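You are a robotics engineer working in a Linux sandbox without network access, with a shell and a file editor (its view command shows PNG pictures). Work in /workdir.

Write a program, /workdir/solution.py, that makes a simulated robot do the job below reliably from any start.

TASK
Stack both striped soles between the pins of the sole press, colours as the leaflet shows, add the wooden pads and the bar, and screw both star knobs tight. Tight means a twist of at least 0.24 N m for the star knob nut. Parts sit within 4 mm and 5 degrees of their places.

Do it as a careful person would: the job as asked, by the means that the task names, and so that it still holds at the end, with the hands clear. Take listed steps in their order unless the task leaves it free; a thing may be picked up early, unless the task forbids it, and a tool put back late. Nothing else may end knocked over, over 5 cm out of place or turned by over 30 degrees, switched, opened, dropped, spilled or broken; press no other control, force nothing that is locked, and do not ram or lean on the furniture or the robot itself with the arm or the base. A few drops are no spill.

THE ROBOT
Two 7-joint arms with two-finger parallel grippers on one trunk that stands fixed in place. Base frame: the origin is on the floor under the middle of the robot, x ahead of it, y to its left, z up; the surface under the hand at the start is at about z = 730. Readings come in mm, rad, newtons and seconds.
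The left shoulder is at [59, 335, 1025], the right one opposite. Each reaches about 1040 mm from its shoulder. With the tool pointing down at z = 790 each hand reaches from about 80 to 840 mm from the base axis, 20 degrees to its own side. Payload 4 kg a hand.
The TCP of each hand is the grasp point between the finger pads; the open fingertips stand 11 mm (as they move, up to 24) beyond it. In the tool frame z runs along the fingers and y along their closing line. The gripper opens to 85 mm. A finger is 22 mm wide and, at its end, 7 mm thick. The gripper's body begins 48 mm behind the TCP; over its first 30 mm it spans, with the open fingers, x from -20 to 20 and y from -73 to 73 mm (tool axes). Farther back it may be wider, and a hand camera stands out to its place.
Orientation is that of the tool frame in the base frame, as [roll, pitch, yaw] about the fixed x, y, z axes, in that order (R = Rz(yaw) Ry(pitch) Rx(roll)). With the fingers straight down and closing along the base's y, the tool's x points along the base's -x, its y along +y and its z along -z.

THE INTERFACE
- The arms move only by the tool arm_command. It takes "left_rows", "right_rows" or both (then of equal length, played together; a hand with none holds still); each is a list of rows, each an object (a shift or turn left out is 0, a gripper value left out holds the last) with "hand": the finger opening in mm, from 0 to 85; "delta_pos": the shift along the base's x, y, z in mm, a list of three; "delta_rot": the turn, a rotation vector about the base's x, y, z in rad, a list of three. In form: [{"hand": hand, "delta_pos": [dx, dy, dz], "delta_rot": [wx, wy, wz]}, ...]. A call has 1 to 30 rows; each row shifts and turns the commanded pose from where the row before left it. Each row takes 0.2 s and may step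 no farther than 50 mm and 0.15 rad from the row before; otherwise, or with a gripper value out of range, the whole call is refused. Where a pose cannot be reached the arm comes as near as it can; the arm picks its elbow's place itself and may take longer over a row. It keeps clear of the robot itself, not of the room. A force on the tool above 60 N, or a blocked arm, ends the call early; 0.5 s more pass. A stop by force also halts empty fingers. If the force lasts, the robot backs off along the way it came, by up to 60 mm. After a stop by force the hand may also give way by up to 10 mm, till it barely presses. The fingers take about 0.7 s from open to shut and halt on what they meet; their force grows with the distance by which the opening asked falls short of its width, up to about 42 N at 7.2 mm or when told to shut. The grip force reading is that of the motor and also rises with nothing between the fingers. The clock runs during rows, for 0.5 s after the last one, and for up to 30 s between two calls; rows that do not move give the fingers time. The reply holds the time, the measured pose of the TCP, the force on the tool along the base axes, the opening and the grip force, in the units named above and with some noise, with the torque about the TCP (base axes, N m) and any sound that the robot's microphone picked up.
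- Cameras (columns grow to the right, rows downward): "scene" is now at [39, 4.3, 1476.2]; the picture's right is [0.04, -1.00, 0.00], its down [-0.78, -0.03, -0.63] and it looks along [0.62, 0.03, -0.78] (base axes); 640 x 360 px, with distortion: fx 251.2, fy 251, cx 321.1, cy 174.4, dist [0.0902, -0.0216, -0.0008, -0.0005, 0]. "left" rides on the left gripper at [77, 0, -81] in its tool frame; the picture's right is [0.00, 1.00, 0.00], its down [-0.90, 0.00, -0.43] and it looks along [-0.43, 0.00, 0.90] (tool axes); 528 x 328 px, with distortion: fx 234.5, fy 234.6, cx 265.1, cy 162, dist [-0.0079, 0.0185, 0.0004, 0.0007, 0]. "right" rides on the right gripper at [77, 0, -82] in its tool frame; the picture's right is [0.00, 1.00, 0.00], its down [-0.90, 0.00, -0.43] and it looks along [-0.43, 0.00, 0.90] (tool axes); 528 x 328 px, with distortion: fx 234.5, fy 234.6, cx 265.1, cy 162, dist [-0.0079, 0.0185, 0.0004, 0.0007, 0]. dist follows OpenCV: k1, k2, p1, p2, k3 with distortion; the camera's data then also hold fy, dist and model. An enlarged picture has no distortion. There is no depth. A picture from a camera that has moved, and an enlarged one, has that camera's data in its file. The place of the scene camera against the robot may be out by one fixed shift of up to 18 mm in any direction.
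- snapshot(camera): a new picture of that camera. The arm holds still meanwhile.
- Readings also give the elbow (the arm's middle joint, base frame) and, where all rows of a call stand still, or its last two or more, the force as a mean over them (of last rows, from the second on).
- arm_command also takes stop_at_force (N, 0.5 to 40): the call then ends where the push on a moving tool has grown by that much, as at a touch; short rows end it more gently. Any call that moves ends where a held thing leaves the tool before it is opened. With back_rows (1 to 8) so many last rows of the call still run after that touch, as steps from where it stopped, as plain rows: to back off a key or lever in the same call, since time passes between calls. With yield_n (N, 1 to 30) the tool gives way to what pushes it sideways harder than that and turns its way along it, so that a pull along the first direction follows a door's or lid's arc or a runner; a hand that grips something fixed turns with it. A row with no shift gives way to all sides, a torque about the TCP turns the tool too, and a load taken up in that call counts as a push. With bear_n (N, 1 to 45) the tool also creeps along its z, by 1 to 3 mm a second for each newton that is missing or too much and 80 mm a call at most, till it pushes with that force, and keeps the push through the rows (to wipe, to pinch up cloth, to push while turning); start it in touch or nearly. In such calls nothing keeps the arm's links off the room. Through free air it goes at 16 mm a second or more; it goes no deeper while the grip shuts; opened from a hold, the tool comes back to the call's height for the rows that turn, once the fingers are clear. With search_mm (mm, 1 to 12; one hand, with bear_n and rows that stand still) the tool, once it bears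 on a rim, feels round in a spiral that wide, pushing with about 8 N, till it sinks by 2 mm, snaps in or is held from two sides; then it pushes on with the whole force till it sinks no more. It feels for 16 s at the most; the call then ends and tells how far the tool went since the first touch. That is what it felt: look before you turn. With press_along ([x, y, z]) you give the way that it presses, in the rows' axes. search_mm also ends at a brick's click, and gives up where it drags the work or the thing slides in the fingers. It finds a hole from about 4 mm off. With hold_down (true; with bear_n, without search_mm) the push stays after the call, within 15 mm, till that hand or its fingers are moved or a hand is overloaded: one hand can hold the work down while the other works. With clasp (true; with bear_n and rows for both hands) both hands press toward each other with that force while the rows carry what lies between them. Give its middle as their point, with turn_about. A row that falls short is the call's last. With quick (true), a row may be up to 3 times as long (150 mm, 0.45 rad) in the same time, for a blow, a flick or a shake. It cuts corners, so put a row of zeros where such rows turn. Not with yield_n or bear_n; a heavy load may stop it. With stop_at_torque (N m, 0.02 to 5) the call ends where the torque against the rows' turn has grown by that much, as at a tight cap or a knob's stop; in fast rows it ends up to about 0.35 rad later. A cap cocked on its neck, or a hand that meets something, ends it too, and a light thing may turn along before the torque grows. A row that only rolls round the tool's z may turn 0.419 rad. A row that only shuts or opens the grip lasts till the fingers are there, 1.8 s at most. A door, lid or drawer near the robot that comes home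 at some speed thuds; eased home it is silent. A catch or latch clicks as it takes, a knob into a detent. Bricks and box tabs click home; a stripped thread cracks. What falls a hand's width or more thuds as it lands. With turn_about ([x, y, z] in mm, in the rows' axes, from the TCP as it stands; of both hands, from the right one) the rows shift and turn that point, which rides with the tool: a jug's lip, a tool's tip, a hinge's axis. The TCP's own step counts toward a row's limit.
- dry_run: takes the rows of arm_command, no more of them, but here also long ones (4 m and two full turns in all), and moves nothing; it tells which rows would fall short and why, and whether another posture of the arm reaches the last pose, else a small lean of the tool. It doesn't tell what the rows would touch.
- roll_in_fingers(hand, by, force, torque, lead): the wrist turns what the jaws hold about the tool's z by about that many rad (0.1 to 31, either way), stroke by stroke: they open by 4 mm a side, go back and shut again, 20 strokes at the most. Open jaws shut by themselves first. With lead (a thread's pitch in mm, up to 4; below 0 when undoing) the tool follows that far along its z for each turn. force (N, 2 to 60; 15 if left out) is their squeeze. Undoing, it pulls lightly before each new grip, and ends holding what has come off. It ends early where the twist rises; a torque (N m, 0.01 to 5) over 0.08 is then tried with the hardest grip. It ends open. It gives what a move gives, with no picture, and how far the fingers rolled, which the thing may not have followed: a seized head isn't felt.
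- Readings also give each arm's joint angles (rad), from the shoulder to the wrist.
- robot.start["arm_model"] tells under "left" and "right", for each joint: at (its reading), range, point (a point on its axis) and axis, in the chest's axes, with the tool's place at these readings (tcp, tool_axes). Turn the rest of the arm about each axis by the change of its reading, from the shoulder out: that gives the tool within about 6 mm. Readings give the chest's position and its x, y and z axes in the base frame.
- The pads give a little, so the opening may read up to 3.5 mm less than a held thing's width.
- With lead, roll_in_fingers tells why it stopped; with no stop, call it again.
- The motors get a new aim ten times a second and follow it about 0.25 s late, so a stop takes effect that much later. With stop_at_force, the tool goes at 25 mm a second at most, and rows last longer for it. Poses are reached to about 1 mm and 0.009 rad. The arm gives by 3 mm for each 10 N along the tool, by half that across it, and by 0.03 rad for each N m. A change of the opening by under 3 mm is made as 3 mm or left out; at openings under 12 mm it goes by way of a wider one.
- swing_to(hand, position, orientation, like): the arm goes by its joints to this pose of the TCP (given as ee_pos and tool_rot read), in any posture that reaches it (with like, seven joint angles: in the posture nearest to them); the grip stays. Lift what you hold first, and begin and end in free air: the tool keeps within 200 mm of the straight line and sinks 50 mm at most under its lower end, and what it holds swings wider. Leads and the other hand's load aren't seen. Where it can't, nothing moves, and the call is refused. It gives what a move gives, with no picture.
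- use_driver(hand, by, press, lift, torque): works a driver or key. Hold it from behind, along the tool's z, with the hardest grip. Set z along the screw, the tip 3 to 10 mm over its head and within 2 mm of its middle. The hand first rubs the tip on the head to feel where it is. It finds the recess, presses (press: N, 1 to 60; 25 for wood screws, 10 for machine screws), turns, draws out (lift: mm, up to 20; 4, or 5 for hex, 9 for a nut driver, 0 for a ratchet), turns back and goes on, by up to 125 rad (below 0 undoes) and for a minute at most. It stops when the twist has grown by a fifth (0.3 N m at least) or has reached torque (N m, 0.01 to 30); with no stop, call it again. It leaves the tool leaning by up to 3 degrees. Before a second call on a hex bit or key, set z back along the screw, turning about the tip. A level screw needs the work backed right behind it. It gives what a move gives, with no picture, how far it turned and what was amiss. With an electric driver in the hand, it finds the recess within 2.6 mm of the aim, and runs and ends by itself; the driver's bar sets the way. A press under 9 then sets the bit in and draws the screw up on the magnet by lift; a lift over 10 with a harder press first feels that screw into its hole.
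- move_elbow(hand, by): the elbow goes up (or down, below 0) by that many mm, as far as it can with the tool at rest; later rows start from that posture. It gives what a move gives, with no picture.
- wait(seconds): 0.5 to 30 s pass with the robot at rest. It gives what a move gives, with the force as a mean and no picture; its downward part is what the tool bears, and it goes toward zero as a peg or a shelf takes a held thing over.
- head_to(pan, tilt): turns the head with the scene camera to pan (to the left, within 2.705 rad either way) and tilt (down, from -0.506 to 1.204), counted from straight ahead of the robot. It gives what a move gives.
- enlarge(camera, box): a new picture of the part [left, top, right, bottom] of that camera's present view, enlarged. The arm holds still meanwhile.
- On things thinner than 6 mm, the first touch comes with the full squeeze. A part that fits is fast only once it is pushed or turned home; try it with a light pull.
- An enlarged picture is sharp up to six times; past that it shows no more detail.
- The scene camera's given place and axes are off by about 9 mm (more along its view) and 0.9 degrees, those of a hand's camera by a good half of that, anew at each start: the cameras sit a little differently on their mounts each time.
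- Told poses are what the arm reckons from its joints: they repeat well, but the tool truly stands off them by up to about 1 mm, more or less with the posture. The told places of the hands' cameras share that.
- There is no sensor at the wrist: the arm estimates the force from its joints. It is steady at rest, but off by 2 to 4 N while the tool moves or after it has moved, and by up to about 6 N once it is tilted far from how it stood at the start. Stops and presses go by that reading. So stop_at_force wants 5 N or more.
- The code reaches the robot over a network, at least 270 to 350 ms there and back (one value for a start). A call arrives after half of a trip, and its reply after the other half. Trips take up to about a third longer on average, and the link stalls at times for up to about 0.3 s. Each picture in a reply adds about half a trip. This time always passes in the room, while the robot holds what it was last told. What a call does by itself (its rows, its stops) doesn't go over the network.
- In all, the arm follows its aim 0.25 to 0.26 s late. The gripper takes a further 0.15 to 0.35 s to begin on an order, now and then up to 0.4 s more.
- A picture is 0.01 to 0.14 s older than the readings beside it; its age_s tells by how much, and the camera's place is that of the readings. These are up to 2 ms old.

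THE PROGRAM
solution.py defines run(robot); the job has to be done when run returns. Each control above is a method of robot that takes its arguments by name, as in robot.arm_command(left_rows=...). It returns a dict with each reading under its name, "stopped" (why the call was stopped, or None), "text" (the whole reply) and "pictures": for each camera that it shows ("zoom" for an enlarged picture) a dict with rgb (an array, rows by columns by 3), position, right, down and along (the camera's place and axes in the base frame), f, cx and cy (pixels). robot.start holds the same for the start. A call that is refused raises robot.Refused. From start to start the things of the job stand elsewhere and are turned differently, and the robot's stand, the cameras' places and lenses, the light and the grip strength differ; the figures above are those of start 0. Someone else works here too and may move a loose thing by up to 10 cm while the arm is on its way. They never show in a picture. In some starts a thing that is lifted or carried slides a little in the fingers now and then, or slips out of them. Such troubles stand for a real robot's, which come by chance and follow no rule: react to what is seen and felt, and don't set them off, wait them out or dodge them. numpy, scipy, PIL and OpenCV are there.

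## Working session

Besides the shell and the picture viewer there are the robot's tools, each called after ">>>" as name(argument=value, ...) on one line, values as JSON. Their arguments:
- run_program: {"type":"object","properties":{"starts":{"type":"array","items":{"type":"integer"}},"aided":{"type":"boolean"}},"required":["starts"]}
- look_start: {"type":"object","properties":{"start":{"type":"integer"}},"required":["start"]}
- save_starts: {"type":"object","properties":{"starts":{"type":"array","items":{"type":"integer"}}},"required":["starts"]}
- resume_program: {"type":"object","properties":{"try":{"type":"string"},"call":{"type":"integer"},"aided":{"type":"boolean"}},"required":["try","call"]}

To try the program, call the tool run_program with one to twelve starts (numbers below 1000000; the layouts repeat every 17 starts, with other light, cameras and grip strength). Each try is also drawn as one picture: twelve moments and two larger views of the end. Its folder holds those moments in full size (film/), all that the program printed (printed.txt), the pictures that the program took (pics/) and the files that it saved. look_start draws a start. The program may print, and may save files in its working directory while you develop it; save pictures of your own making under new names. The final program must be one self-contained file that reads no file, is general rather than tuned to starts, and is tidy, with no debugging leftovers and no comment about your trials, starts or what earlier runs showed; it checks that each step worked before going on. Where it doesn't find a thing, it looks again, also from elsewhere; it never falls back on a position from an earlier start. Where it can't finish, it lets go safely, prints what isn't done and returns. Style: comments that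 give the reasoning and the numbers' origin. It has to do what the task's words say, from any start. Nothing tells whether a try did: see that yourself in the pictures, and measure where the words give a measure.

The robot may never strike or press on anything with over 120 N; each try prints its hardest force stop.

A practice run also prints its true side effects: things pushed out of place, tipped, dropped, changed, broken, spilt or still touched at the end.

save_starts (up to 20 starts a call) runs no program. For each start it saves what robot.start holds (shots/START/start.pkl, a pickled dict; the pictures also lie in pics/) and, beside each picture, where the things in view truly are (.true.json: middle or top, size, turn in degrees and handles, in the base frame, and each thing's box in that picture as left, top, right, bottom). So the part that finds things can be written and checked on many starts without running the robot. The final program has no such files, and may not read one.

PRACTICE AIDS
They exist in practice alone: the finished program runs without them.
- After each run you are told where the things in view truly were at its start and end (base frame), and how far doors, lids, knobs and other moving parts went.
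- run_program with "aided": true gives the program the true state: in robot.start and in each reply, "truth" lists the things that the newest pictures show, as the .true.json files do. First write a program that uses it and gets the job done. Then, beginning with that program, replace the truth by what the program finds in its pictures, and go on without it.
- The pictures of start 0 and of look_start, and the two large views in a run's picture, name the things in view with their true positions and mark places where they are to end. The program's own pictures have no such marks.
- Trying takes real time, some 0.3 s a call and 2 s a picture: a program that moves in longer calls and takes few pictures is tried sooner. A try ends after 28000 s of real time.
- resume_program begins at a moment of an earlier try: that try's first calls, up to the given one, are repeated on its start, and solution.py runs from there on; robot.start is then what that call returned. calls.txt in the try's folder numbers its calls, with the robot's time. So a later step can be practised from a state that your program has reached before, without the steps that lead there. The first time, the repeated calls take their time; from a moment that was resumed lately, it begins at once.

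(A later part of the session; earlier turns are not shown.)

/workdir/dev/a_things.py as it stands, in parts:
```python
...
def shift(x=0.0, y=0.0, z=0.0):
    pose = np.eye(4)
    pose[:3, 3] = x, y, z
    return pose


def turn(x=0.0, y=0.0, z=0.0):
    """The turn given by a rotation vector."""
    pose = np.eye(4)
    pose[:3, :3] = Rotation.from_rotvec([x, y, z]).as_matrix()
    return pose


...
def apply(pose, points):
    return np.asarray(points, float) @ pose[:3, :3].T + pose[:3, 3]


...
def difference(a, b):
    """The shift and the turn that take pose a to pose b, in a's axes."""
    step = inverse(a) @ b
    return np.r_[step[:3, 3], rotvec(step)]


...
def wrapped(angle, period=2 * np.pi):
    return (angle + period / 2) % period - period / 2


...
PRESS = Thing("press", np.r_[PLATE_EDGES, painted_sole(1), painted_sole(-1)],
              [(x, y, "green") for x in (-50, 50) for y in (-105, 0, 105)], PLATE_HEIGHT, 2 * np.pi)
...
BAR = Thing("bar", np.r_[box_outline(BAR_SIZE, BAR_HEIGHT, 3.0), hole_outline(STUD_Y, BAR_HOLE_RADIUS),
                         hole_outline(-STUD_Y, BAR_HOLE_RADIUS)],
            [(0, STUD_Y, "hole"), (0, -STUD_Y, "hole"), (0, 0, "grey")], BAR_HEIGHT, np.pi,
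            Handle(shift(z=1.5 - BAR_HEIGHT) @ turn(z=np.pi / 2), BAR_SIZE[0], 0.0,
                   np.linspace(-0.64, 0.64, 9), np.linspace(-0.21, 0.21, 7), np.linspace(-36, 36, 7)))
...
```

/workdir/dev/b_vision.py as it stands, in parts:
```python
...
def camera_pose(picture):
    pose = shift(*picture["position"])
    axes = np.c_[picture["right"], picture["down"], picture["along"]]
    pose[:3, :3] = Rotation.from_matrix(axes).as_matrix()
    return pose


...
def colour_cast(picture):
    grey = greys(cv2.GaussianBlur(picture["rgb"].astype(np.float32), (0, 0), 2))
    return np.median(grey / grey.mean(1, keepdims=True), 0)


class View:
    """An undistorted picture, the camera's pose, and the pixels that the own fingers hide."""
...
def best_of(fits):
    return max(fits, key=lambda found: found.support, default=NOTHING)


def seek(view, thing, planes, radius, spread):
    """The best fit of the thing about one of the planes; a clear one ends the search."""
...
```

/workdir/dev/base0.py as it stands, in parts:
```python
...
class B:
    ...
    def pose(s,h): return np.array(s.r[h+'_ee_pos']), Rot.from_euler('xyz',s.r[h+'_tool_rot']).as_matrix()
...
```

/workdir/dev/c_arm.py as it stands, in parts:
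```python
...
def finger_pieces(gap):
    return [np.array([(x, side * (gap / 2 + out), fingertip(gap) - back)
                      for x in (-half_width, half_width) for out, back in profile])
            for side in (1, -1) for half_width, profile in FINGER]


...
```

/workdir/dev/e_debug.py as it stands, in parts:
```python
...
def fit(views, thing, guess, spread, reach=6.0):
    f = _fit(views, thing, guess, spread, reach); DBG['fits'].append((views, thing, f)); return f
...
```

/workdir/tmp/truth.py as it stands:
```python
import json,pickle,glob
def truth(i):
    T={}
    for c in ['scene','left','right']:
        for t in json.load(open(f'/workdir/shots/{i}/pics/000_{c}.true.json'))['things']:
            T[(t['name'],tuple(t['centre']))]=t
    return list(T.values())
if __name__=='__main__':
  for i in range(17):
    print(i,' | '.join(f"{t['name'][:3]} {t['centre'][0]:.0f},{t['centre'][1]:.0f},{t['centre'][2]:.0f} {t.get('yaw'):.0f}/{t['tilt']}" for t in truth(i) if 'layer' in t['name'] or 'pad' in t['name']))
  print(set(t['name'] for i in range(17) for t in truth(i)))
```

```bash
cd /workdir && cat dev/off.py dev/t_gap.py
```

```text
import pickle,json,glob,sys,os
sys.path.insert(0,'/workdir/dev')
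exec(''.join(open('/workdir/dev/'+f).read() for f in('a_things.py','b_vision.py','c_arm.py','d_job.py')))
from mont import mont
np.set_printoptions(suppress=True,precision=2,linewidth=220)
def pp(T): return 'None' if T is None else '%s %s' % (T[:3, 3].round(1), np.degrees(rotvec(T)).round(2).tolist())
THINGS={p.thing.name:p.thing for p in parts_in_order()}
def loadv(f):
    d=pickle.load(open(f,'rb')); vs=[]
    for rgb,pose,ff,c,free in d['views']:
        v=View(dict(rgb=rgb.astype(np.float32),f=ff,cx=c[0],cy=c[1]),pose,np.ones(3)); v.free=free.astype(np.float32); vs.append(v)
    d['views']=vs; d['thing']=THINGS[d['name']]; return d
def loadpic(f):
    j=json.load(open(f[:-4]+'.json')); j['rgb']=cv2.imread(f)[:,:,::-1]; return j
def draw(v,thing,pose,s=2,gamma=1):
    im=cv2.resize((255*(v.rgb.clip(0,255)/255)**gamma).astype(np.uint8)[:,:,::-1],None,fx=s,fy=s)
    if pose is not None:
        for u in v.project(apply(pose,thing.edges[:,:3]))*s+(s-1)/2: cv2.circle(im,tuple(np.round(u*16).clip(-1e6,1e6).astype(int).tolist()),16,(0,0,255),-1,cv2.LINE_AA,4)
    return im
import sys,pickle,time; sys.path.insert(0,'tmp'); sys.path.insert(0,'dev')
exec(open('dev/a_things.py').read()+open('dev/b_vision.py').read())
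from truth import truth
from mont import mont
np.set_printoptions(suppress=True,precision=1,linewidth=200)
def undist(p):
    K=np.array([[p['f'],0,p['cx']],[0,p['fy'],p['cy']],[0,0,1]]); K2=K.copy(); K2[1,1]=p['f']
    q=dict(p); q['rgb']=cv2.undistort(p['rgb'],K,np.array(p['dist']),None,K2); return q
ims=[]
for i in range(17):
    s=pickle.load(open(f'shots/{i}/start.pkl','rb')); p=undist(s['pictures']['scene']); v=View(p,camera_pose(p),colour_cast(p))
    bar=[t for t in truth(i) if 'bar' in t['name']][0]
    c=search(v,PRESS,(620,0),250,742); fs=[fit(v,PRESS,q,(8,.1,.001,.1),8) for q in c]; P=max(fs,key=lambda f:f.support).pose
    print(i,bar['centre'],bar['yaw'],P[:2,3],np.degrees(yaw_of(P)).round(1),[round(f.support,2) for f in fs])
    g=np.stack(np.meshgrid(np.arange(260,40,-1.),np.arange(200,-200,-1.),[-6.],indexing='ij'),-1)[:,:,0]
    im=sample(v.rgb,v.project(apply(P,g))).clip(0,255).astype(np.uint8)[:,:,::-1].copy()
    for x in (75,100,150,200): cv2.line(im,(0,260-x),(15,260-x),(0,0,255)); cv2.line(im,(195,260-x),(205,260-x),(0,0,255))
    ims.append(im)
mont(ims,4,(400,220))
```

```bash
cd /workdir && cat > dev/t_gap.py <<'EOF'
from off import *
sys.path.insert(0,'tmp')
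from truth import truth
def undist(p):
    K=np.array([[p['f'],0,p['cx']],[0,p['fy'],p['cy']],[0,0,1]]); K2=K.copy(); K2[1,1]=p['f']
    q=dict(p); q['rgb']=cv2.undistort(p['rgb'],K,np.array(p['dist']),None,K2); return q
for i in range(34):
    s=pickle.load(open(f'shots/{i}/start.pkl','rb')); p=undist(s['pictures']['scene']); v=View(p,camera_pose(p),colour_cast(p))
    bar=[t for t in truth(i) if 'bar' in t['name']][0]
    P=seek(v,PRESS,[shift(610,0,742)],250,(8,.1,.001,.1))
    if P.pose is None: print(i,'no press'); continue
    B=seek(v,BAR,[P.pose@shift(140,0,2)],120,(8,.1,.001,.1))
    if B.pose is None: print(i,'no bar'); continue
    d=difference(P.pose,B.pose); print(i,bar['centre'],bar['yaw'],P.pose[:2,3].round(),'sup %.2f %.2f'%(P.support,B.support),'rel',d[:2].round(),'yaw %.0f'%np.degrees(wrapped(d[5],np.pi)),'gap %.0f'%(d[0]-107))
EOF
python dev/t_gap.py
```

```text
0 [789.0, 20.0, 737.0] -90.0 [649.  32.] sup 0.79 0.71 rel [142.  -9.] yaw -1 gap 35
1 [781.0, -55.0, 737.0] -98.0 [646. -84.] sup 0.77 0.79 rel [136.  18.] yaw -8 gap 29
2 [740.0, -6.0, 737.0] -99.0 [627. -16.] sup 0.65 0.70 rel [145.  20.] yaw -9 gap 38
3 [704.0, -69.0, 737.0] -94.0 [580. -49.] sup 0.60 0.88 rel [157.   7.] yaw -4 gap 50
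4 [775.0, 51.0, 737.0] -83.0 [659.  61.] sup 0.71 0.72 rel [125.  22.] yaw 8 gap 18
5 [794.0, 51.0, 737.0] -83.0 [680.   9.] sup 0.80 0.80 rel [148.  17.] yaw 9 gap 41
6 [758.0, 47.0, 737.0] -86.0 [627.  30.] sup 0.81 0.82 rel [160.  18.] yaw 4 gap 53
7 [683.0, -113.0, 737.0] -92.0 [ 554. -127.] sup 0.80 0.76 rel [134.   8.] yaw -2 gap 27
8 [691.0, 86.0, 737.0] -100.0 [544.  92.] sup 0.83 0.87 rel [141.   7.] yaw -9 gap 34
9 [718.0, -98.0, 737.0] -94.0 [ 588. -124.] sup 0.68 0.88 rel [117.  21.] yaw -4 gap 10
10 [796.0, -10.0, 737.0] -91.0 [652. -13.] sup 0.80 0.80 rel [149.  12.] yaw -1 gap 42
11 [723.0, -120.0, 737.0] -90.0 [ 646. -117.] sup 0.60 0.54 rel [  21. -125.] yaw 90 gap -86
12 [717.0, -106.0, 737.0] -89.0 [ 603. -104.] sup 0.66 0.72 rel [118.  13.] yaw 1 gap 11
13 [721.0, -102.0, 737.0] -95.0 [ 545. -136.] sup 0.84 0.74 rel [174.  16.] yaw -4 gap 67
14 [725.0, -10.0, 737.0] -85.0 [534. -23.] sup 0.83 0.85 rel [171.  10.] yaw 5 gap 64
15 [692.0, -14.0, 737.0] -90.0 [552. -22.] sup 0.82 0.74 rel [144.   4.] yaw -0 gap 37
16 no bar
17 [789.0, 20.0, 737.0] -90.0 [665.  53.] sup 0.81 0.72 rel [143. -11.] yaw 1 gap 36
18 [781.0, -55.0, 737.0] -98.0 [646. -78.] sup 0.73 0.79 rel [133.  16.] yaw -9 gap 26
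19 [740.0, -6.0, 737.0] -99.0 [591. -43.] sup 0.75 0.84 rel [143.  12.] yaw -8 gap 36
20 [704.0, -69.0, 737.0] -94.0 [543. -56.] sup 0.79 0.82 rel [136.  45.] yaw -4 gap 29
21 [775.0, 51.0, 737.0] -83.0 [653.  25.] sup 0.72 0.60 rel [93. 20.] yaw 13 gap -14
22 [794.0, 51.0, 737.0] -83.0 [664.  23.] sup 0.84 0.88 rel [146.  21.] yaw 7 gap 39
23 [758.0, 47.0, 737.0] -86.0 [602.  53.] sup 0.80 0.78 rel [159.  17.] yaw 3 gap 52
24 [683.0, -113.0, 737.0] -92.0 [ 576. -115.] sup 0.83 0.81 rel [135.   8.] yaw -2 gap 28
25 [691.0, 86.0, 737.0] -100.0 [556.  99.] sup 0.85 0.84 rel [122.  15.] yaw -11 gap 15
26 [718.0, -98.0, 737.0] -94.0 [ 600. -133.] sup 0.71 0.87 rel [117.  20.] yaw -4 gap 10
27 [796.0, -10.0, 737.0] -91.0 [645.  -4.] sup 0.80 0.82 rel [148.   8.] yaw -2 gap 41
28 [723.0, -120.0, 737.0] -90.0 [ 622. -152.] sup 0.68 0.63 rel [249.  30.] yaw 18 gap 142
29 [717.0, -106.0, 737.0] -89.0 [ 613. -133.] sup 0.77 0.78 rel [119.  15.] yaw 2 gap 12
30 [721.0, -102.0, 737.0] -95.0 [ 563. -107.] sup 0.83 0.75 rel [173.  17.] yaw -5 gap 66
31 [725.0, -10.0, 737.0] -85.0 [553.   3.] sup 0.86 0.79 rel [179.  14.] yaw 4 gap 72
32 [692.0, -14.0, 737.0] -90.0 [545. -37.] sup 0.75 0.84 rel [139.   4.] yaw -0 gap 32
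33 [825.0, -29.0, 737.0] -96.0 [644. -46.] sup 0.73 0.83 rel [181.  -4.] yaw -6 gap 74
```

```bash
cd /workdir && ls shots/11/pics shots/28/pics && python - <<'EOF'
import cv2,numpy as np,glob
ims=[]
for s in (11,28):
    row=[]
    for c in('scene','left','right'):
        f=glob.glob(f'shots/{s}/pics/*{c}.png')[0]; im=cv2.imread(f); row.append(cv2.resize(im,(640,380)))
    ims.append(np.hstack(row))
cv2.imwrite('tmp/all.png',np.vstack(ims))
EOF
```

```text
shots/11/pics:
000_left.json
000_left.png
000_left.true.json
000_right.json
000_right.png
000_right.true.json
000_scene.json
000_scene.png
000_scene.true.json

shots/28/pics:
000_left.json
000_left.png
000_left.true.json
000_right.json
000_right.png
000_right.true.json
000_scene.json
000_scene.png
000_scene.true.json
```

View /workdir/tmp/all.png

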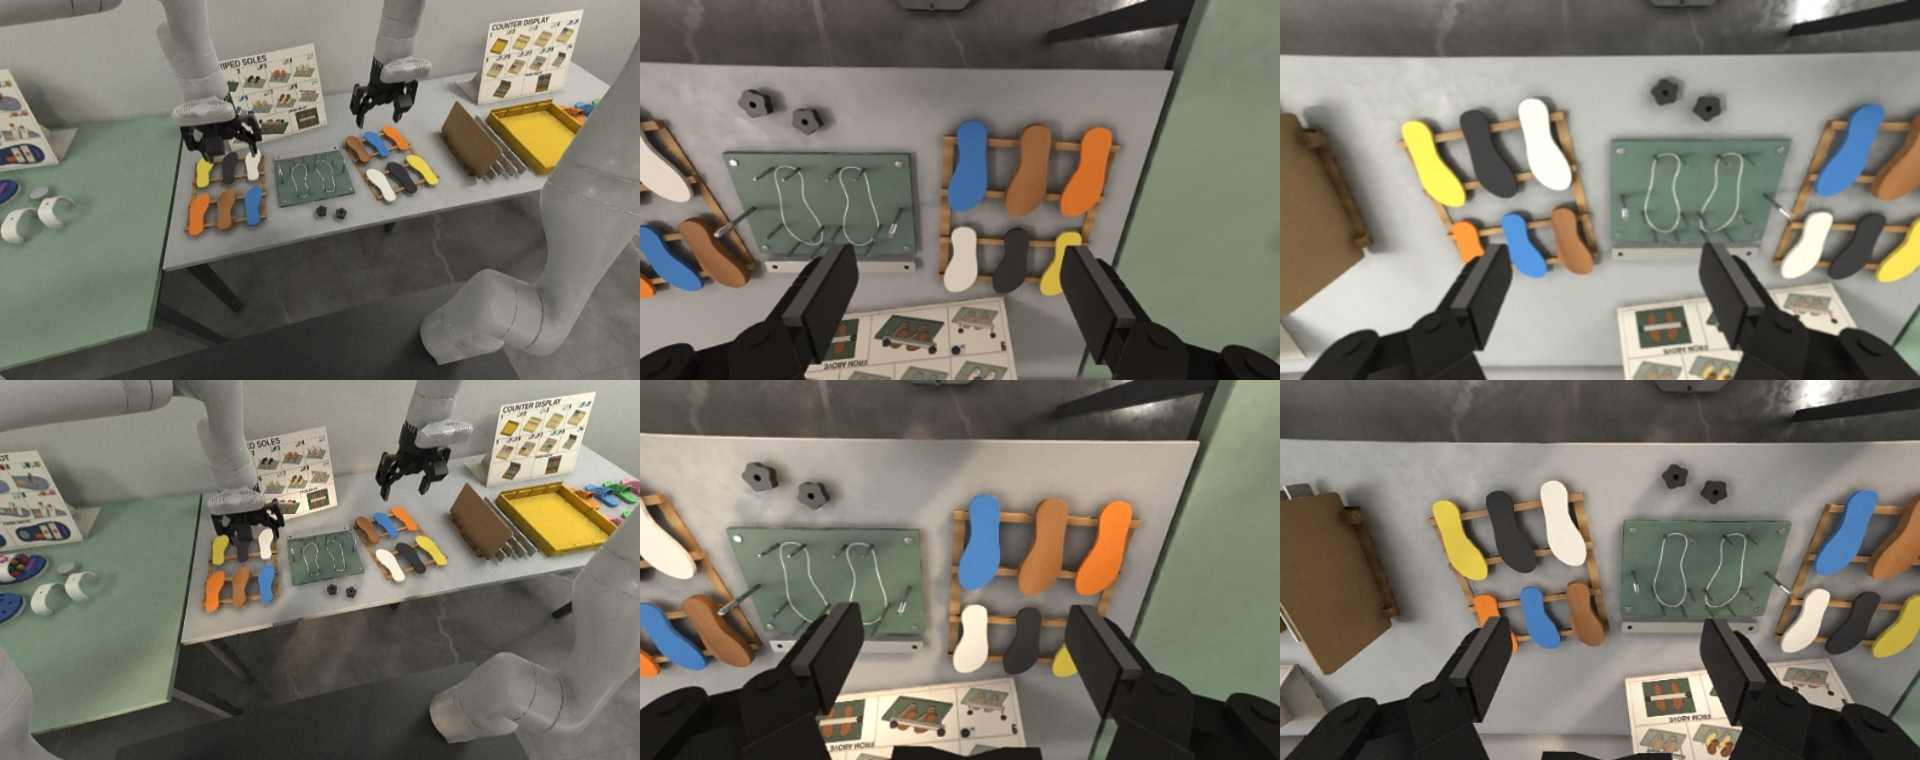

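```bash
cd /workdir && cat > dev/t_gap2.py <<'EOF'
from off import *
sys.path.insert(0,'tmp')
from truth import truth
def undist(p):
    K=np.array([[p['f'],0,p['cx']],[0,p['fy'],p['cy']],[0,0,1]]); K2=K.copy(); K2[1,1]=p['f']
    q=dict(p); q['rgb']=cv2.undistort(p['rgb'],K,np.array(p['dist']),None,K2); return q
for i in (9,26,11,28,12,29,4,21):
  s=pickle.load(open(f'shots/{i}/start.pkl','rb'))
  for cam in('left','right'):
    p=undist(s['pictures'][cam]); 
    T=shift(*s[cam+'_ee_pos']); T[:3,:3]=Rotation.from_euler('xyz',s[cam+'_tool_rot']).as_matrix()
    v=View(p,camera_pose(p),colour_cast(p),[apply(T,q) for q in finger_pieces(85)])
    bar=[t for t in truth(i) if 'bar' in t['name']][0]
    P=seek(v,PRESS,[shift(bar['centre'][0]-115,bar['centre'][1],742)],80,(8,5,.02,.1))
    if P.pose is None: print(i,'no press'); continue
    B=best_of(fit([v],BAR,P.pose@shift(x,y,2)@turn(z=np.radians(bar['yaw']+90)),(8,.1,.001,.1)) for x in(108,114,120,126) for y in (-10,0,10,20))
    d=difference(P.pose,B.pose); print(i,cam,bar['centre'],bar['yaw'],P.pose[:3,3].round(),'sup %.2f %.2f'%(P.support,B.support),'rel',d[:2].round(1),'yaw %.0f'%np.degrees(wrapped(d[5],np.pi)),'gap %.1f'%(d[0]-107))
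EOF
python dev/t_gap2.py; grep -v "^  *$" runs/018_start12/printed.txt | sed -n '/== bar/,$p' | cut -c1-230 | head -30
```

```text
9 left [718.0, -98.0, 737.0] -94.0 [ 604. -118.  731.] sup 0.87 0.71 rel [118.1  21.8] yaw -4 gap 11.1
9 right [718.0, -98.0, 737.0] -94.0 [ 597. -124.  748.] sup 0.90 0.75 rel [118.9  22.6] yaw -5 gap 11.9
26 left [718.0, -98.0, 737.0] -94.0 [ 604. -127.  737.] sup 0.89 0.77 rel [119.5  22.1] yaw -5 gap 12.5
26 right [718.0, -98.0, 737.0] -94.0 [ 603. -119.  737.] sup 0.91 0.94 rel [118.1  22.3] yaw -5 gap 11.1
11 left [723.0, -120.0, 737.0] -90.0 [ 600. -126.  741.] sup 0.94 0.74 rel [124.5   0.3] yaw 0 gap 17.5
11 right [723.0, -120.0, 737.0] -90.0 [ 607. -120.  736.] sup 0.90 0.66 rel [124.1  -0. ] yaw -0 gap 17.1
28 left [723.0, -120.0, 737.0] -90.0 [ 590. -120.  735.] sup 0.83 0.78 rel [124.4  -0.2] yaw -0 gap 17.4
28 right [723.0, -120.0, 737.0] -90.0 [ 605. -115.  738.] sup 0.89 0.95 rel [123.6   1. ] yaw -0 gap 16.6
12 left [717.0, -106.0, 737.0] -89.0 [ 600. -131.  736.] sup 0.91 0.74 rel [116.9  13.8] yaw 1 gap 9.9
12 right [717.0, -106.0, 737.0] -89.0 [ 597. -130.  753.] sup 0.76 0.80 rel [115.9  16. ] yaw 1 gap 8.9
29 left [717.0, -106.0, 737.0] -89.0 [ 595. -122.  737.] sup 0.92 0.85 rel [117.2  14.7] yaw 1 gap 10.2
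29 right [717.0, -106.0, 737.0] -89.0 [ 597. -111.  737.] sup 0.89 0.69 rel [117.4  15. ] yaw 1 gap 10.4
4 left [775.0, 51.0, 737.0] -83.0 [641.  21. 746.] sup 0.79 0.64 rel [125.   20.9] yaw 7 gap 18.0
4 right [775.0, 51.0, 737.0] -83.0 [639.  27. 741.] sup 0.84 0.59 rel [125.9  19.9] yaw 8 gap 18.9
21 left [775.0, 51.0, 737.0] -83.0 [652.  22. 748.] sup 0.92 0.90 rel [125.5  20.8] yaw 7 gap 18.5
21 right [775.0, 51.0, 737.0] -83.0 [641.  28. 747.] sup 0.89 0.65 rel [125.5  20.9] yaw 7 gap 18.5
== bar at call 478 t 879
GRIP bar right hold [ -0.  -15.9  13.1] [7.2, 7.2, -89.79] roll [0. 0. 0.] cpu 14.6 [0.421, 0.749, 0.195, 1.463, -0.141, 0.949, -0.258]
  [480 t898] look bar sup 1.00 n2 [ 716.9 -102.2  741.1] [0.03, 1.57, 1.38] err [-0.3  3.8 -2.8] true yaw -89.0 tilt 0  | seat [117.   18.5 -59.5]
      free [ 717.2 -106.3  743.9] [0.22, 1.21, 1.39] 0.96
  [482 t901] look bar sup 0.96 n3 [ 717.2 -107.   744.7] [0.0, 0.0, 1.4] err [ 0.2 -1.   0.7] true yaw -89.0 tilt 0  | seat [117.3  13.7 -55.9]
   STOP call 483 arm_command stopped in row 11 (right hand): the force on the tool changed by as much as was asked; the commanded pose now lies on the row's line, as far along as the tool got
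The bar: the fingers met something.
GRIP bar right hold [ 0.  -3.9 13.1] [7.2, 7.2, -89.79] roll [0. 0. 0.] cpu 14.8 [0.367, 1.082, 0.443, 0.71, -0.557, 1.398, -1.597]
  [486 t923] look bar sup 1.00 n2 [ 716.9 -101.9  741.1] [-0.1, -0.02, 1.39] err [-0.1  4.1 -2.9] true yaw -89.0 tilt 0  | seat [116.9  18.7 -59.6]
      free [ 717.3 -105.1  743.8] [0.08, 2.48, 1.39] 0.98
  [488 t926] look bar sup 0.98 n3 [ 717.3 -106.9  744.7] [0.0, 0.0, 1.39] err [ 0.3 -0.9  0.7] true yaw -89.0 tilt 0  | seat [117.4  13.7 -55.9]
   STOP call 489 arm_command stopped in row 11 (right hand): the force on the tool changed by as much as was asked; the commanded pose now lies on the row's line, as far along as the tool got
The bar: the fingers met something.
GRIP bar right hold [ 0.  -3.9 13.1] [7.2, 7.2, -89.79] roll [0. 0. 0.] cpu 14.6 [0.377, 1.086, 0.424, 0.693, -0.539, 1.4, -1.627]
      free [ 717.2 -102.2  741.3] [-0.11, -0.11, 1.39] 1.00
  [492 t947] look bar sup 0.99 n3 [ 717.3 -106.2  744.7] [-0.0, -0.0, 1.39] err [ 0.3 -0.2  0.7] true yaw -89.0 tilt 0  | seat [117.4  14.4 -55.9]
      free [ 717.3 -105.3  743.5] [0.24, 0.17, 1.36] 0.98
  [494 t950] look bar sup 0.98 n3 [ 717.3 -106.6  744.7] [0.0, 0.0, 1.36] err [ 0.3 -0.6  0.7] true yaw -89.0 tilt 0  | seat [117.4  14.  -55.9]
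   STOP call 495 arm_command stopped in row 12 (right hand): the force on the tool changed by as much as was asked; the commanded pose now lies on the row's line, as far along as the tool got
The bar: the fingers met something.
GRIP bar right hold [-0.  -3.9 13.1] [7.2, -7.2, 89.79] roll [-0. -0.  0.] cpu 16.2 [0.372, 1.082, 0.408, 0.698, -0.525, 1.393, -1.635]
      free [ 717.1 -105.3  743.2] [-0.71, -0.26, 1.4] 1.00
  [498 t978] look bar sup 0.99 n3 [ 717.1 -105.7  744.7] [0.0, 0.0, 1.4] err [0.1 0.3 0.7] true yaw -89.0 tilt 0  | seat [117.2  14.9 -55.9]
      free [ 717.3 -105.7  746.2] [-0.21, -0.01, 1.35] 1.00
  [500 t981] look bar sup 1.00 n3 [ 717.3 -105.7  744.7] [-0.0, -0.0, 1.35] err [0.3 0.3 0.7] true yaw -89.0 tilt 0  | seat [117.3  14.9 -55.9]
   STOP call 501 arm_command stopped in row 12 (right hand): the force on the tool changed by as much as was asked; the commanded pose now lies on the row's line, as far along as the tool got
The bar: the fingers met something.
GRIP bar right hold [-0.  -3.9 13.1] [7.2, -7.2, 89.79] roll [-0. -0.  0.] cpu 15.4 [0.22, 1.084, -0.122, 0.67, -0.044, 1.351, 1.326]
      free [ 716.9 -105.6  743.6] [-0.51, -0.42, 1.33] 1.00
  [504 t1004] look bar sup 1.00 n3 [ 716.9 -105.9  744.7] [0.0, 0.0, 1.32] err [-0.1  0.1  0.7] true yaw -89.0 tilt 0  | seat [117.   14.7 -55.9]
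```

```bash
cd /workdir && for s in 5 14; do echo "#### $s"; grep -v "^  *$" runs/018_start$s/printed.txt | sed -n '/== left knob/,$p' | grep -E "ROLL|TWIST|^The|knob knob|STOP|FINAL|EXTRA|==" | cut -c1-420; done
```

```text
#### 5
== left knob at call 408 t 823
   ROLL {'hand': 'left', 'by': 31, 'lead': 1.25, 'torque': 0.4} {'stopped': None, 't': 923.1, 'fingers rolled': 16.057, 'strokes': 6} [650.2, 145.6, 839.5] 2.84
   ROLL {'hand': 'left', 'by': np.float64(19.50582883863669), 'lead': 1.25, 'torque': 0.4} {'stopped': None, 't': 985.5, 'fingers rolled': 12.566, 'strokes': 5} [650.2, 145.7, 838.1] 2.85
   ROLL {'hand': 'left', 'by': np.float64(6.939828838636688), 'lead': 1.25, 'torque': 0.4} {'stopped': None, 't': 1029.8, 'fingers rolled': 6.946, 'strokes': 4} [650.6, 145.8, 837.3] 0.641
  [432 t1036] knob knob sup 0.94 n1 [650.7 144.8 823.7] [-0.39, -0.32, -24.99] err [ 0.7 -1.3  2.2] true yaw 47.0 tilt 0  | seat [-0.1 -1.   2.1]
== right knob at call 432 t 1036
   ROLL {'hand': 'right', 'by': 31, 'lead': 1.25, 'torque': 0.4} {'stopped': None, 't': 1132.0, 'fingers rolled': 15.184, 'strokes': 6} [650.3, -85.6, 838.9] -2.782
   ROLL {'hand': 'right', 'by': np.float64(20.378828838636686), 'lead': 1.25, 'torque': 0.4} {'stopped': None, 't': 1193.0, 'fingers rolled': 12.566, 'strokes': 5} [649.8, -86.2, 836.6] -2.765
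   ROLL {'hand': 'right', 'by': np.float64(7.812828838636686), 'lead': 1.25, 'torque': 0.4} {'stopped': None, 't': 1238.6, 'fingers rolled': 7.819, 'strokes': 4} [649.7, -85.5, 835.6] -1.295
  [455 t1245] knob knob sup 0.94 n1 [650.7 -85.7 823.8] [-0.72, -0.35, -30.38] err [0.7 0.1 3.3] true yaw -102.0 tilt 0  | seat [ 1.7 -0.6  1.2]
   STOP call 458 roll_in_fingers the twist at the wrist rose to the torque asked for
   ROLL {'hand': 'right', 'by': 20.106192982974676, 'lead': 1.25, 'torque': 0.4} {'stopped': 'the twist at the wrist rose to the torque asked for', 't': 1268.9, 'fingers rolled': 1.658, 'strokes': 3} [650.0, -85.6, 833.6] -0.86
   TWIST 0.48 [0.06, 0.1, 0.12, 0.02, -0.01, -0.19, 0.11, 0.39, 0.36, 0.5, 0.53, 0.55]
  [476 t1295] knob knob sup 0.87 n1 [649.8 -84.5 823.4] [-0.2, 0.32, 21.36] err [-0.3  1.5  2.9] true yaw 166.0 tilt 0  | seat [0.8 0.6 0.8]
The right knob is tight, at about 0.48 N m.
   STOP call 480 roll_in_fingers the twist at the wrist rose to the torque asked for
   ROLL {'hand': 'left', 'by': 20.106192982974676, 'lead': 1.25, 'torque': 0.4} {'stopped': 'the twist at the wrist rose to the torque asked for', 't': 1323.4, 'fingers rolled': 0.803, 'strokes': 2} [649.9, 145.5, 833.0] -0.03
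   TWIST 0.30 [0.05, -0.02, 0.28, 0.28, 0.02, 0.14, 0.14, 0.18, 0.26, 0.19, 0.2, -0.02, 0.05, 0.1, 0.04, 0.13, 0.09, 0.2, 0.26, 0.17, 0.21, 0.42, 0.25, 0.21, 0.23, 0.2, 0.29, 0.52, 0.37, 0.46]
  [516 t1370] knob knob sup 0.97 n1 [651.4 145.3 823.2] [-0.95, -0.15, -10.21] err [ 1.4 -0.9  1.7] true yaw -10.0 tilt 0  | seat [ 0.7 -0.5  1.6]
The left knob: its twist is only 0.30 N m.
   STOP call 519 roll_in_fingers the twist at the wrist rose to the torque asked for
   ROLL {'hand': 'left', 'by': 20.106192982974676, 'lead': 1.25, 'torque': 0.4} {'stopped': 'the twist at the wrist rose to the torque asked for', 't': 1388.3, 'fingers rolled': 0.017, 'strokes': 2} [650.9, 145.0, 832.6] 0.129
   TWIST 0.20 [0.07, 0.08, 0.1, -0.02, 0.14, 0.03, 0.16, 0.29, 0.26, 0.28, 0.24, 0.12, -0.06, 0.27, 0.14, 0.21, 0.21, 0.23, 0.09, 0.22, 0.15, 0.18, 0.24, 0.06, -0.06, 0.14, 0.15, 0.09, 0.22, 0.03]
  [555 t1436] knob knob sup 0.93 n1 [651.2 145.1 823.1] [-1.16, -0.02, -21.36] err [ 1.1 -1.1  1.6] true yaw -22.0 tilt 0  | seat [ 0.4 -0.7  1.4]
The left knob: its twist is only 0.20 N m.
   STOP call 558 roll_in_fingers the twist at the wrist rose to the torque asked for
   ROLL {'hand': 'left', 'by': 20.106192982974676, 'lead': 1.25, 'torque': 0.4} {'stopped': 'the twist at the wrist rose to the torque asked for', 't': 1469.8, 'fingers rolled': 3.159, 'strokes': 4} [649.1, 145.9, 834.0] 0.03
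   TWIST 0.49 [0.09, 0.13, 0.14, 0.15, 0.11, 0.16, 0.25, 0.46, 0.37, 0.39, 0.55, 0.69]
  [576 t1495] knob knob sup 0.91 n1 [651.3 145.4 823. ] [0.86, -1.23, -26.51] err [ 1.6 -0.5  1.5] true yaw -26.0 tilt 0  | seat [ 0.6 -0.4  1.3]
The left knob is tight, at about 0.49 N m.
   STOP call 580 roll_in_fingers the twist at the wrist rose to the torque asked for
   ROLL {'hand': 'right', 'by': 20.106192982974676, 'lead': 1.25, 'torque': 0.4} {'stopped': 'the twist at the wrist rose to the torque asked for', 't': 1518.7, 'fingers rolled': 0.017, 'strokes': 2} [650.4, -85.9, 834.5] -0.056
   TWIST 0.52 [0.14, 0.03, 0.15, 0.13, 0.15, -0.07, 0.37, 0.4, 0.52, 0.58, 0.68]
  [597 t1542] knob knob sup 0.89 n1 [650.2 -84.6 823.5] [-0.08, 0.5, 21.36] err [0.1 1.3 3. ] true yaw 166.0 tilt 0  | seat [1.3 0.5 0.9]
The right knob is tight, at about 0.52 N m.
FINAL [('black', [650.0, 78.0, 745.0], 91.0, 180), ('orange', [650.0, 78.0, 751.0], 91.0, 180), ('white', [649.0, 78.0, 757.0], 91.0, 180), ('blue', [649.0, 78.0, 763.0], 91.0, 180), ('yellow', [649.0, 78.0, 769.0], 91.0, 180), ('pressure', [651.0, 77.0, 779.0], 90.0, 180), ('black', [650.0, -18.0, 745.0], -91.0, 0), ('orange', [650.0, -17.0, 751.0], -91.0, 0), ('white', [649.0, -18.0, 757.0], -91.0, 0), ('blue', [65
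#### 14
== left knob at call 336 t 663
   ROLL {'hand': 'left', 'by': 31, 'lead': 1.25, 'torque': 0.4} {'stopped': None, 't': 757.9, 'fingers rolled': 15.708, 'strokes': 6} [550.7, 95.7, 838.4] 2.827
   ROLL {'hand': 'left', 'by': np.float64(19.85482883863669), 'lead': 1.25, 'torque': 0.4} {'stopped': None, 't': 819.9, 'fingers rolled': 12.566, 'strokes': 5} [550.5, 95.5, 837.9] 2.81
   ROLL {'hand': 'left', 'by': np.float64(7.288828838636685), 'lead': 1.25, 'torque': 0.4} {'stopped': None, 't': 866.2, 'fingers rolled': 7.295, 'strokes': 4} [550.7, 95.8, 838.4] 0.976
  [358 t872] knob knob sup 1.00 n1 [550.1  95.2 822.8] [0.08, 0.17, -31.54] err [ 0.1 -0.8  1.3] true yaw 41.0 tilt 0  | seat [-0.6 -0.9  2.1]
== right knob at call 358 t 872
   STOP call 372 arm_command stopped in row 7 (right hand): the force on the tool changed by as much as was asked; the commanded pose now lies on the row's line, as far along as the tool got
   STOP call 373 arm_command stopped in row 3 (right hand): it sank and bears again, or is held from two sides; the commanded pose is now the measured one
   EXTRA call 373 {'the right tool went since the first touch': [1.2, -0.2, -11.3]}
   ROLL {'hand': 'right', 'by': 31, 'lead': 1.25, 'torque': 0.4} {'stopped': None, 't': 972.5, 'fingers rolled': 16.057, 'strokes': 6} [550.0, -135.8, 838.2] -2.957
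   ROLL {'hand': 'right', 'by': np.float64(19.50582883863669), 'lead': 1.25, 'torque': 0.4} {'stopped': None, 't': 1034.9, 'fingers rolled': 12.566, 'strokes': 5} [549.9, -136.0, 835.6] -2.934
   ROLL {'hand': 'right', 'by': np.float64(6.939828838636688), 'lead': 1.25, 'torque': 0.4} {'stopped': None, 't': 1080.5, 'fingers rolled': 6.946, 'strokes': 4} [550.3, -136.0, 835.1] -0.852
  [382 t1087] knob knob sup 0.92 n1 [ 550.4 -136.7  823.4] [0.12, -0.11, -17.79] err [ 0.4 -0.7  2.9] true yaw -18.0 tilt 0  | seat [ 1.3 -0.9  1.1]
   STOP call 385 roll_in_fingers the twist at the wrist rose to the torque asked for
   ROLL {'hand': 'right', 'by': 20.106192982974676, 'lead': 1.25, 'torque': 0.4} {'stopped': 'the twist at the wrist rose to the torque asked for', 't': 1110.5, 'fingers rolled': 1.641, 'strokes': 3} [549.8, -136.1, 834.2] -0.77
   TWIST 0.49 [-0.03, -0.14, 0.03, 0.04, -0.06, -0.35, 0.15, 0.15, 0.59, 0.32]
  [401 t1135] knob knob sup 0.93 n1 [ 550.4 -136.   823.1] [1.38, -0.2, 18.57]   | seat [ 1.3 -0.2  0.8]
The right knob is tight, at about 0.49 N m.
   STOP call 405 roll_in_fingers the twist at the wrist rose to the torque asked for
   ROLL {'hand': 'left', 'by': 20.106192982974676, 'lead': 1.25, 'torque': 0.4} {'stopped': 'the twist at the wrist rose to the torque asked for', 't': 1163.2, 'fingers rolled': 0.628, 'strokes': 2} [549.7, 96.0, 830.7] -0.344
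   TWIST 0.34 [-0.07, -0.03, -0.07, -0.03, -0.02, -0.17, 0.23, 0.2, -0.17, -0.15, 0.17, -0.05, 0.36, 0.08, 0.25, 0.01, 0.32, 0.02, -0.01, -0.11, 0.38, 0.23, 0.35, -0.12, -0.02, 0.1, -0.12, -0.08, 0.36, 0.07]
  [441 t1212] knob knob sup 0.95 n1 [551.4  95.1 822.5] [0.33, 0.29, -6.24]   | seat [ 0.7 -1.   1.7]
The left knob is tight, at about 0.34 N m.
   STOP call 445 roll_in_fingers the twist at the wrist rose to the torque asked for
   ROLL {'hand': 'right', 'by': 20.106192982974676, 'lead': 1.25, 'torque': 0.4} {'stopped': 'the twist at the wrist rose to the torque asked for', 't': 1237.4, 'fingers rolled': 0.017, 'strokes': 2} [549.3, -136.3, 834.3] -0.258
   TWIST 0.51 [0.08, 0.03, 0.1, 0.08, 0.08, 0.36, 0.08, 0.64, 0.45, 0.39, 0.58, 0.52, 0.64]
  [464 t1267] knob knob sup 0.93 n1 [ 550.6 -136.1  823.3] [1.5, -0.11, 18.52]   | seat [ 1.5 -0.3  1. ]
The right knob is tight, at about 0.51 N m.
FINAL []
```

```bash
cd /workdir && for r in 016_start1 017_start1; do echo "#### $r"; grep -v "^  *$" runs/$r/printed.txt | cut -c1-300 | head -60; done
```

```text
#### 016_start1
GRIP knob left hold [ 0.   0.  11.4] [-0.0, 0.0, -36.0] roll [0. 0. 0.] cpu 0.0 [-0.435, 0.187, 0.072, 1.841, -0.019, 1.108, 0.112]
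      free [ 474.5 -177.7  750.3] [0.48, -0.52, 9.9] 0.99
  [37 t106] look knob sup 1.00 n3 [ 474.9 -177.9  751.3] [-0.0, -0.0, 10.12] err [-0.1  0.1  0.8] true yaw 154.0 tilt 0  | seat [-174.4 -224.4  -69.9]
      free [ 475.4 -178.5  752.3] [0.05, -0.55, 9.92] 0.97
  [39 t109] look knob sup 0.98 n3 [ 474.9 -178.3  751.3] [0.0, -0.0, 9.97] err [-0.1 -0.3  0.8] true yaw 154.0 tilt 0  | seat [-174.5 -224.8  -69.9]
  [45 t123] hand knob sup 0.92 n2 [651.3  44.6 858.4] [-0.19, -0.06, -0.38] err [ 0.3 -0.4  0.9] true yaw 144.0 tilt 0 | hold [-0.7  0.7 10.7] [0.11, 0.12, -35.83] gap 35.3 | seat [ 1.1 -1.3 37.2]
  [47 t126] hand knob sup 0.93 n2 [650.4  46.4 844. ] [-0.25, 0.22, -0.36] err [ 0.4 -0.6  1.5] true yaw 144.0 tilt 0 | hold [-0.8  0.6 10.8] [0.24, -0.13, -35.86] gap 35.3 | seat [ 0.2  0.5 22.8]
  [50 t131] hand knob sup 0.94 n2 [650.5  44.9 830.2] [0.12, -0.37, -0.05] err [ 0.6 -1.1  1.7] true yaw 144.0 tilt 0 | hold [-0.7  0.7 10.8] [0.14, 0.16, -35.84] gap 35.3 | seat [ 0.3 -1.   9. ]
   EXTRA call 51 {'taken': ''}
   TRUTH set [('press bar', [781.0, -55.0, 737.0], -98.0, 0), ('star knob', [537.0, -70.0, 740.0], 99.0, 0), ('star knob', [650.0, 46.0, 818.0], 144.0, 0)]
   ROLL {'hand': 'left', 'by': 9.4, 'lead': 1.25, 'torque': 0.4} {'stopped': None, 't': 179.8, 'fingers rolled': 9.407, 'strokes': 5} [649.7, 45.7, 839.7] 0.089
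   EXTRA call 53 {'taken': ''}
   TRUTH 0 [('press bar', [781.0, -55.0, 737.0], -98.0, 0), ('star knob', [537.0, -70.0, 740.0], 99.0, 0), ('star knob', [650.0, 46.0, 816.0], -34.0, 0)]
   force [1.3, 0.8, -0.4] [0.02, 0.15, -0.07]
   ROLL {'hand': 'left', 'by': 9.4, 'lead': 1.25, 'torque': 0.4} {'stopped': None, 't': 229.6, 'fingers rolled': 9.407, 'strokes': 5} [649.2, 46.1, 838.6] 0.091
   EXTRA call 55 {'taken': ''}
   TRUTH 1 [('press bar', [781.0, -55.0, 737.0], -98.0, 0), ('star knob', [537.0, -70.0, 740.0], 99.0, 0), ('star knob', [650.0, 46.0, 814.0], 148.0, 0)]
   force [0.9, -0.3, -0.9] [0.05, 0.09, -0.13]
   ROLL {'hand': 'left', 'by': 9.4, 'lead': 1.25, 'torque': 0.4} {'stopped': None, 't': 278.9, 'fingers rolled': 9.407, 'strokes': 5} [649.3, 45.5, 837.0] 0.077
   EXTRA call 57 {'taken': ''}
   TRUTH 2 [('press bar', [781.0, -55.0, 737.0], -98.0, 0), ('star knob', [537.0, -70.0, 740.0], 99.0, 0), ('star knob', [650.0, 46.0, 812.0], -31.0, 0)]
   force [0.1, -0.3, -0.9] [0.0, -0.1, 0.05]
   ROLL {'hand': 'left', 'by': 9.4, 'lead': 1.25, 'torque': 0.4} {'stopped': None, 't': 328.4, 'fingers rolled': 9.407, 'strokes': 5} [650.4, 45.0, 836.4] 0.052
   EXTRA call 59 {'taken': ''}
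   TRUTH 3 [('press bar', [781.0, -55.0, 737.0], -98.0, 0), ('star knob', [537.0, -70.0, 740.0], 99.0, 0), ('star knob', [650.0, 46.0, 811.0], 152.0, 0)]
   force [-0.2, -1.3, -1.7] [0.34, -0.21, -0.02]
   STOP call 60 roll_in_fingers the twist at the wrist rose to the torque asked for
   ROLL {'hand': 'left', 'by': 9.4, 'lead': 1.25, 'torque': 0.4} {'stopped': 'the twist at the wrist rose to the torque asked for', 't': 341.8, 'fingers rolled': 0.035, 'strokes': 2} [650.3, 44.4, 836.6] 0.241
   EXTRA call 61 {'taken': ''}
   TRUTH 4 [('press bar', [781.0, -55.0, 737.0], -98.0, 0), ('star knob', [537.0, -70.0, 740.0], 99.0, 0), ('star knob', [650.0, 46.0, 811.0], 147.0, 0)]
   force [0.5, -0.4, -0.4] [0.1, 0.01, -0.14]
241]
left_elbow: [385.9, 180.0, 1244.0]
right_ee_pos: [379.6, -498.9, 990.6]
right_tool_rot: [-3.14, 0.002, -0.401]
right_force: [-0.2, -1.6, -0.3]
right_mean force: [-0.25, -1.68, -0.4]
right_ft_torque: [0.32, 0.17, 0.08]
right_finger_gap: 85.3
right_finger_force: 0.0
right_joint angles: [-1.152, 0.29, -0.836, 1.813, 0.232, 1.143, -0.162]
right_elbow: [99.9, -439.0, 1429.0]
chest position: [-0.1, 0.1, 1025.1]
chest axes: [[1.0, 0.0, 0.0], [0.0, 1.0, 0.0], [0.0, 0.0, 1.0]]
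head pan, tilt: [0.0, 0.899]
fingers rolled: 0.035
strokes: 2
stopped: the twist at the wrist rose to the torque asked for
Not done: left black layer, right black layer, left orange layer, right orange layer, left white layer, right white layer, left blue layer, right blue layer, left yellow layer, right yellow layer, left pad, right pad, bar, knob, knob

END calls 61 t 341.8 cpu 1.061676007
#### 017_start1
   EXTRA call 365 {'taken': ''}
   TRUTH begin [('press bar', [650.0, -70.0, 792.0], -90.0, 0), ('star knob', [537.0, -70.0, 740.0], 99.0, 0), ('star knob', [475.0, -178.0, 740.0], 154.0, 0)]
GRIP knob left hold [ 0.   0.  11.4] [-0.0, 0.0, -36.0] roll [0. 0. 0.] cpu 0.0 [-0.03, 0.199, 0.567, 1.854, -0.127, 1.122, 0.246]
      free [ 474.8 -177.9  750.1] [-0.53, -1.42, 10.5] 1.00
  [369 t778] look knob sup 0.98 n3 [ 475.3 -178.2  751.3] [-0.0, -0.0, 10.48] err [ 0.3 -0.2  0.8] true yaw 154.0 tilt 0  | seat [-174.1 -224.7  -69.9]
      free [ 475.2 -178.5  752.3] [0.14, -0.64, 9.9] 0.97
  [371 t781] look knob sup 0.98 n3 [ 474.8 -178.2  751.3] [0.0, -0.0, 9.97] err [-0.2 -0.2  0.8] true yaw 154.0 tilt 0  | seat [-174.6 -224.8  -69.9]
  [377 t795] hand knob sup 0.90 n2 [651.3  44.3 859. ] [-0.09, -1.66, -0.76] err [ 0.6 -0.7  1.5] true yaw 143.0 tilt 1 | hold [-0.4  0.8  9.7] [-0.5, 1.4, -35.69] gap 35.3 | seat [ 1.1 -1.6 37.8]
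  [379 t798] hand knob sup 0.91 n2 [649.3  45.7 844.5] [0.27, 0.47, -0.43] err [ 0.2 -1.3  1. ] true yaw 144.0 tilt 1 | hold [-0.6  0.9  9.8] [-0.56, 0.63, -35.52] gap 35.3 | seat [-0.9 -0.2 23.3]
  [381 t800] hand knob sup 0.94 n2 [650.8  46.3 844.2] [0.19, 0.04, 0.15] err [ 0.8 -0.7  1.7] true yaw 144.0 tilt 0 | hold [-0.6  0.9  9.8] [-0.45, 0.57, -35.62] gap 35.3 | seat [ 0.6  0.4 23. ]
  [384 t805] hand knob sup 0.95 n2 [650.8  45.3 829.9] [0.12, -0.31, -0.44] err [ 0.8 -0.7  1.4] true yaw 144.0 tilt 0 | hold [-0.8  1.1  9.9] [-0.72, 0.56, -35.6] gap 35.3 | seat [ 0.5 -0.6  8.7]
   EXTRA call 385 {'taken': ''}
   TRUTH set [('press bar', [650.0, -70.0, 792.0], -90.0, 0), ('star knob', [537.0, -70.0, 740.0], 99.0, 0), ('star knob', [650.0, 46.0, 818.0], 144.0, 0)]
   ROLL {'hand': 'left', 'by': 31, 'lead': 1.25, 'torque': 0.4} {'stopped': None, 't': 871.6, 'fingers rolled': 15.359, 'strokes': 6} [649.6, 45.9, 837.3] 2.74
   EXTRA call 387 {'taken': ''}
   TRUTH 0 [('press bar', [650.0, -70.0, 792.0], -90.0, 0), ('star knob', [537.0, -70.0, 740.0], 99.0, 0), ('star knob', [650.0, 46.0, 815.0], -16.0, 0)]
   force [2.0, 0.2, -1.6] [0.03, 0.35, 0.08] ', tilt: [0.0, 0.899]\nfingers rolled: 15.359\nstrokes: 6'
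   ROLL {'hand': 'left', 'by': 31, 'lead': 1.25, 'torque': 0.4} {'stopped': None, 't': 935.2, 'fingers rolled': 12.566, 'strokes': 5} [649.6, 45.9, 835.6] 2.735
   EXTRA call 389 {'taken': ''}
   TRUTH 1 [('press bar', [650.0, -70.0, 792.0], -90.0, 0), ('star knob', [537.0, -70.0, 740.0], 99.0, 0), ('star knob', [650.0, 46.0, 813.0], -17.0, 0)]
   force [0.9, -0.5, -0.6] [0.16, 0.17, -0.09] ', tilt: [0.0, 0.899]\nfingers rolled: 12.566\nstrokes: 5'
   ROLL {'hand': 'left', 'by': 6.3, 'lead': 1.25, 'torque': 0.4} {'stopped': None, 't': 969.7, 'fingers rolled': 6.283, 'strokes': 3} [650.0, 45.9, 834.6] 2.723
   EXTRA call 391 {'taken': ''}
   TRUTH 2 [('press bar', [650.0, -70.0, 792.0], -90.0, 0), ('star knob', [537.0, -70.0, 740.0], 99.0, 0), ('star knob', [650.0, 46.0, 811.0], -16.0, 0)]
   force [2.3, -0.7, 0.0] [0.08, 0.19, 0.05] ', tilt: [0.0, 0.899]\nfingers rolled: 6.283\nstrokes: 3'
   ROLL {'hand': 'left', 'by': 6.3, 'lead': 1.25, 'torque': 0.4} {'stopped': None, 't': 1003.5, 'fingers rolled': 6.283, 'strokes': 3} [650.2, 45.5, 834.0] 2.721
   EXTRA call 393 {'taken': ''}
   TRUTH 3 [('press bar', [650.0, -70.0, 792.0], -90.0, 0), ('star knob', [537.0, -70.0, 740.0], 99.0, 0), ('star knob', [650.0, 46.0, 810.0], -16.0, 0)]
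   force [0.2, -0.7, -1.3] [0.08, -0.02, 0.07] ', tilt: [0.0, 0.899]\nfingers rolled: 6.283\nstrokes: 3'
   ROLL {'hand': 'left', 'by': 6.3, 'lead': 1.25, 'torque': 0.4} {'stopped': None, 't': 1038.4, 'fingers rolled': 6.283, 'strokes': 3} [650.2, 46.7, 833.5] 2.723
   EXTRA call 395 {'taken': ''}
   TRUTH 4 [('press bar', [650.0, -70.0, 796.0], -90.0, 3), ('star knob', [537.0, -70.0, 740.0], 99.0, 0), ('star knob', [650.0, 46.0, 809.0], -16.0, 0)]
   force [1.3, -0.8, -0.9] [0.22, 0.22, 0.06] ', tilt: [0.0, 0.899]\nfingers rolled: 6.283\nstrokes: 3'
   ROLL {'hand': 'left', 'by': 6.3, 'lead': 1.25, 'torque': 0.4} {'stopped': None, 't': 1093.7, 'fingers rolled': 6.301, 'strokes': 6} [649.4, 45.8, 832.3] 2.274
   EXTRA call 397 {'taken': ''}
   TRUTH 5 [('press bar', [649.0, -70.0, 800.0], -90.0, 6), ('star knob', [537.0, -70.0, 740.0], 99.0, 0), ('star knob', [650.0, 46.0, 807.0], -67.0, 0)]
   force [1.9, -0.8, 0.1] [0.19, 0.11, 0.12] ', tilt: [0.0, 0.899]\nfingers rolled: 6.301\nstrokes: 6'
   STOP call 398 roll_in_fingers the twist at the wrist rose to the torque asked for
   ROLL {'hand': 'left', 'by': 6.3, 'lead': 1.25, 'torque': 0.4} {'stopped': 'the twist at the wrist rose to the torque asked for', 't': 1117.8, 'fingers rolled': 0.192, 'strokes': 2} [649.7, 45.9, 832.8] -0.298
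   EXTRA call 399 {'taken': ''}
   TRUTH 6 [('press bar', [649.0, -70.0, 800.0], -90.0, 6), ('star knob', [537.0, -70.0, 740.0], 99.0, 0), ('star knob', [650.0, 46.0, 807.0], -73.0, 0)]
   force [1.3, 0.1, -0.5] [-0.06, 0.1, 0.0] ', tilt: [0.0, 0.899]\nfingers rolled: 0.192\nstrokes: 2\nstopped: the twist at the wrist rose to the torque asked for'
Not done: knob, knob

END calls 399 t 1117.8 cpu 1.562373729
```

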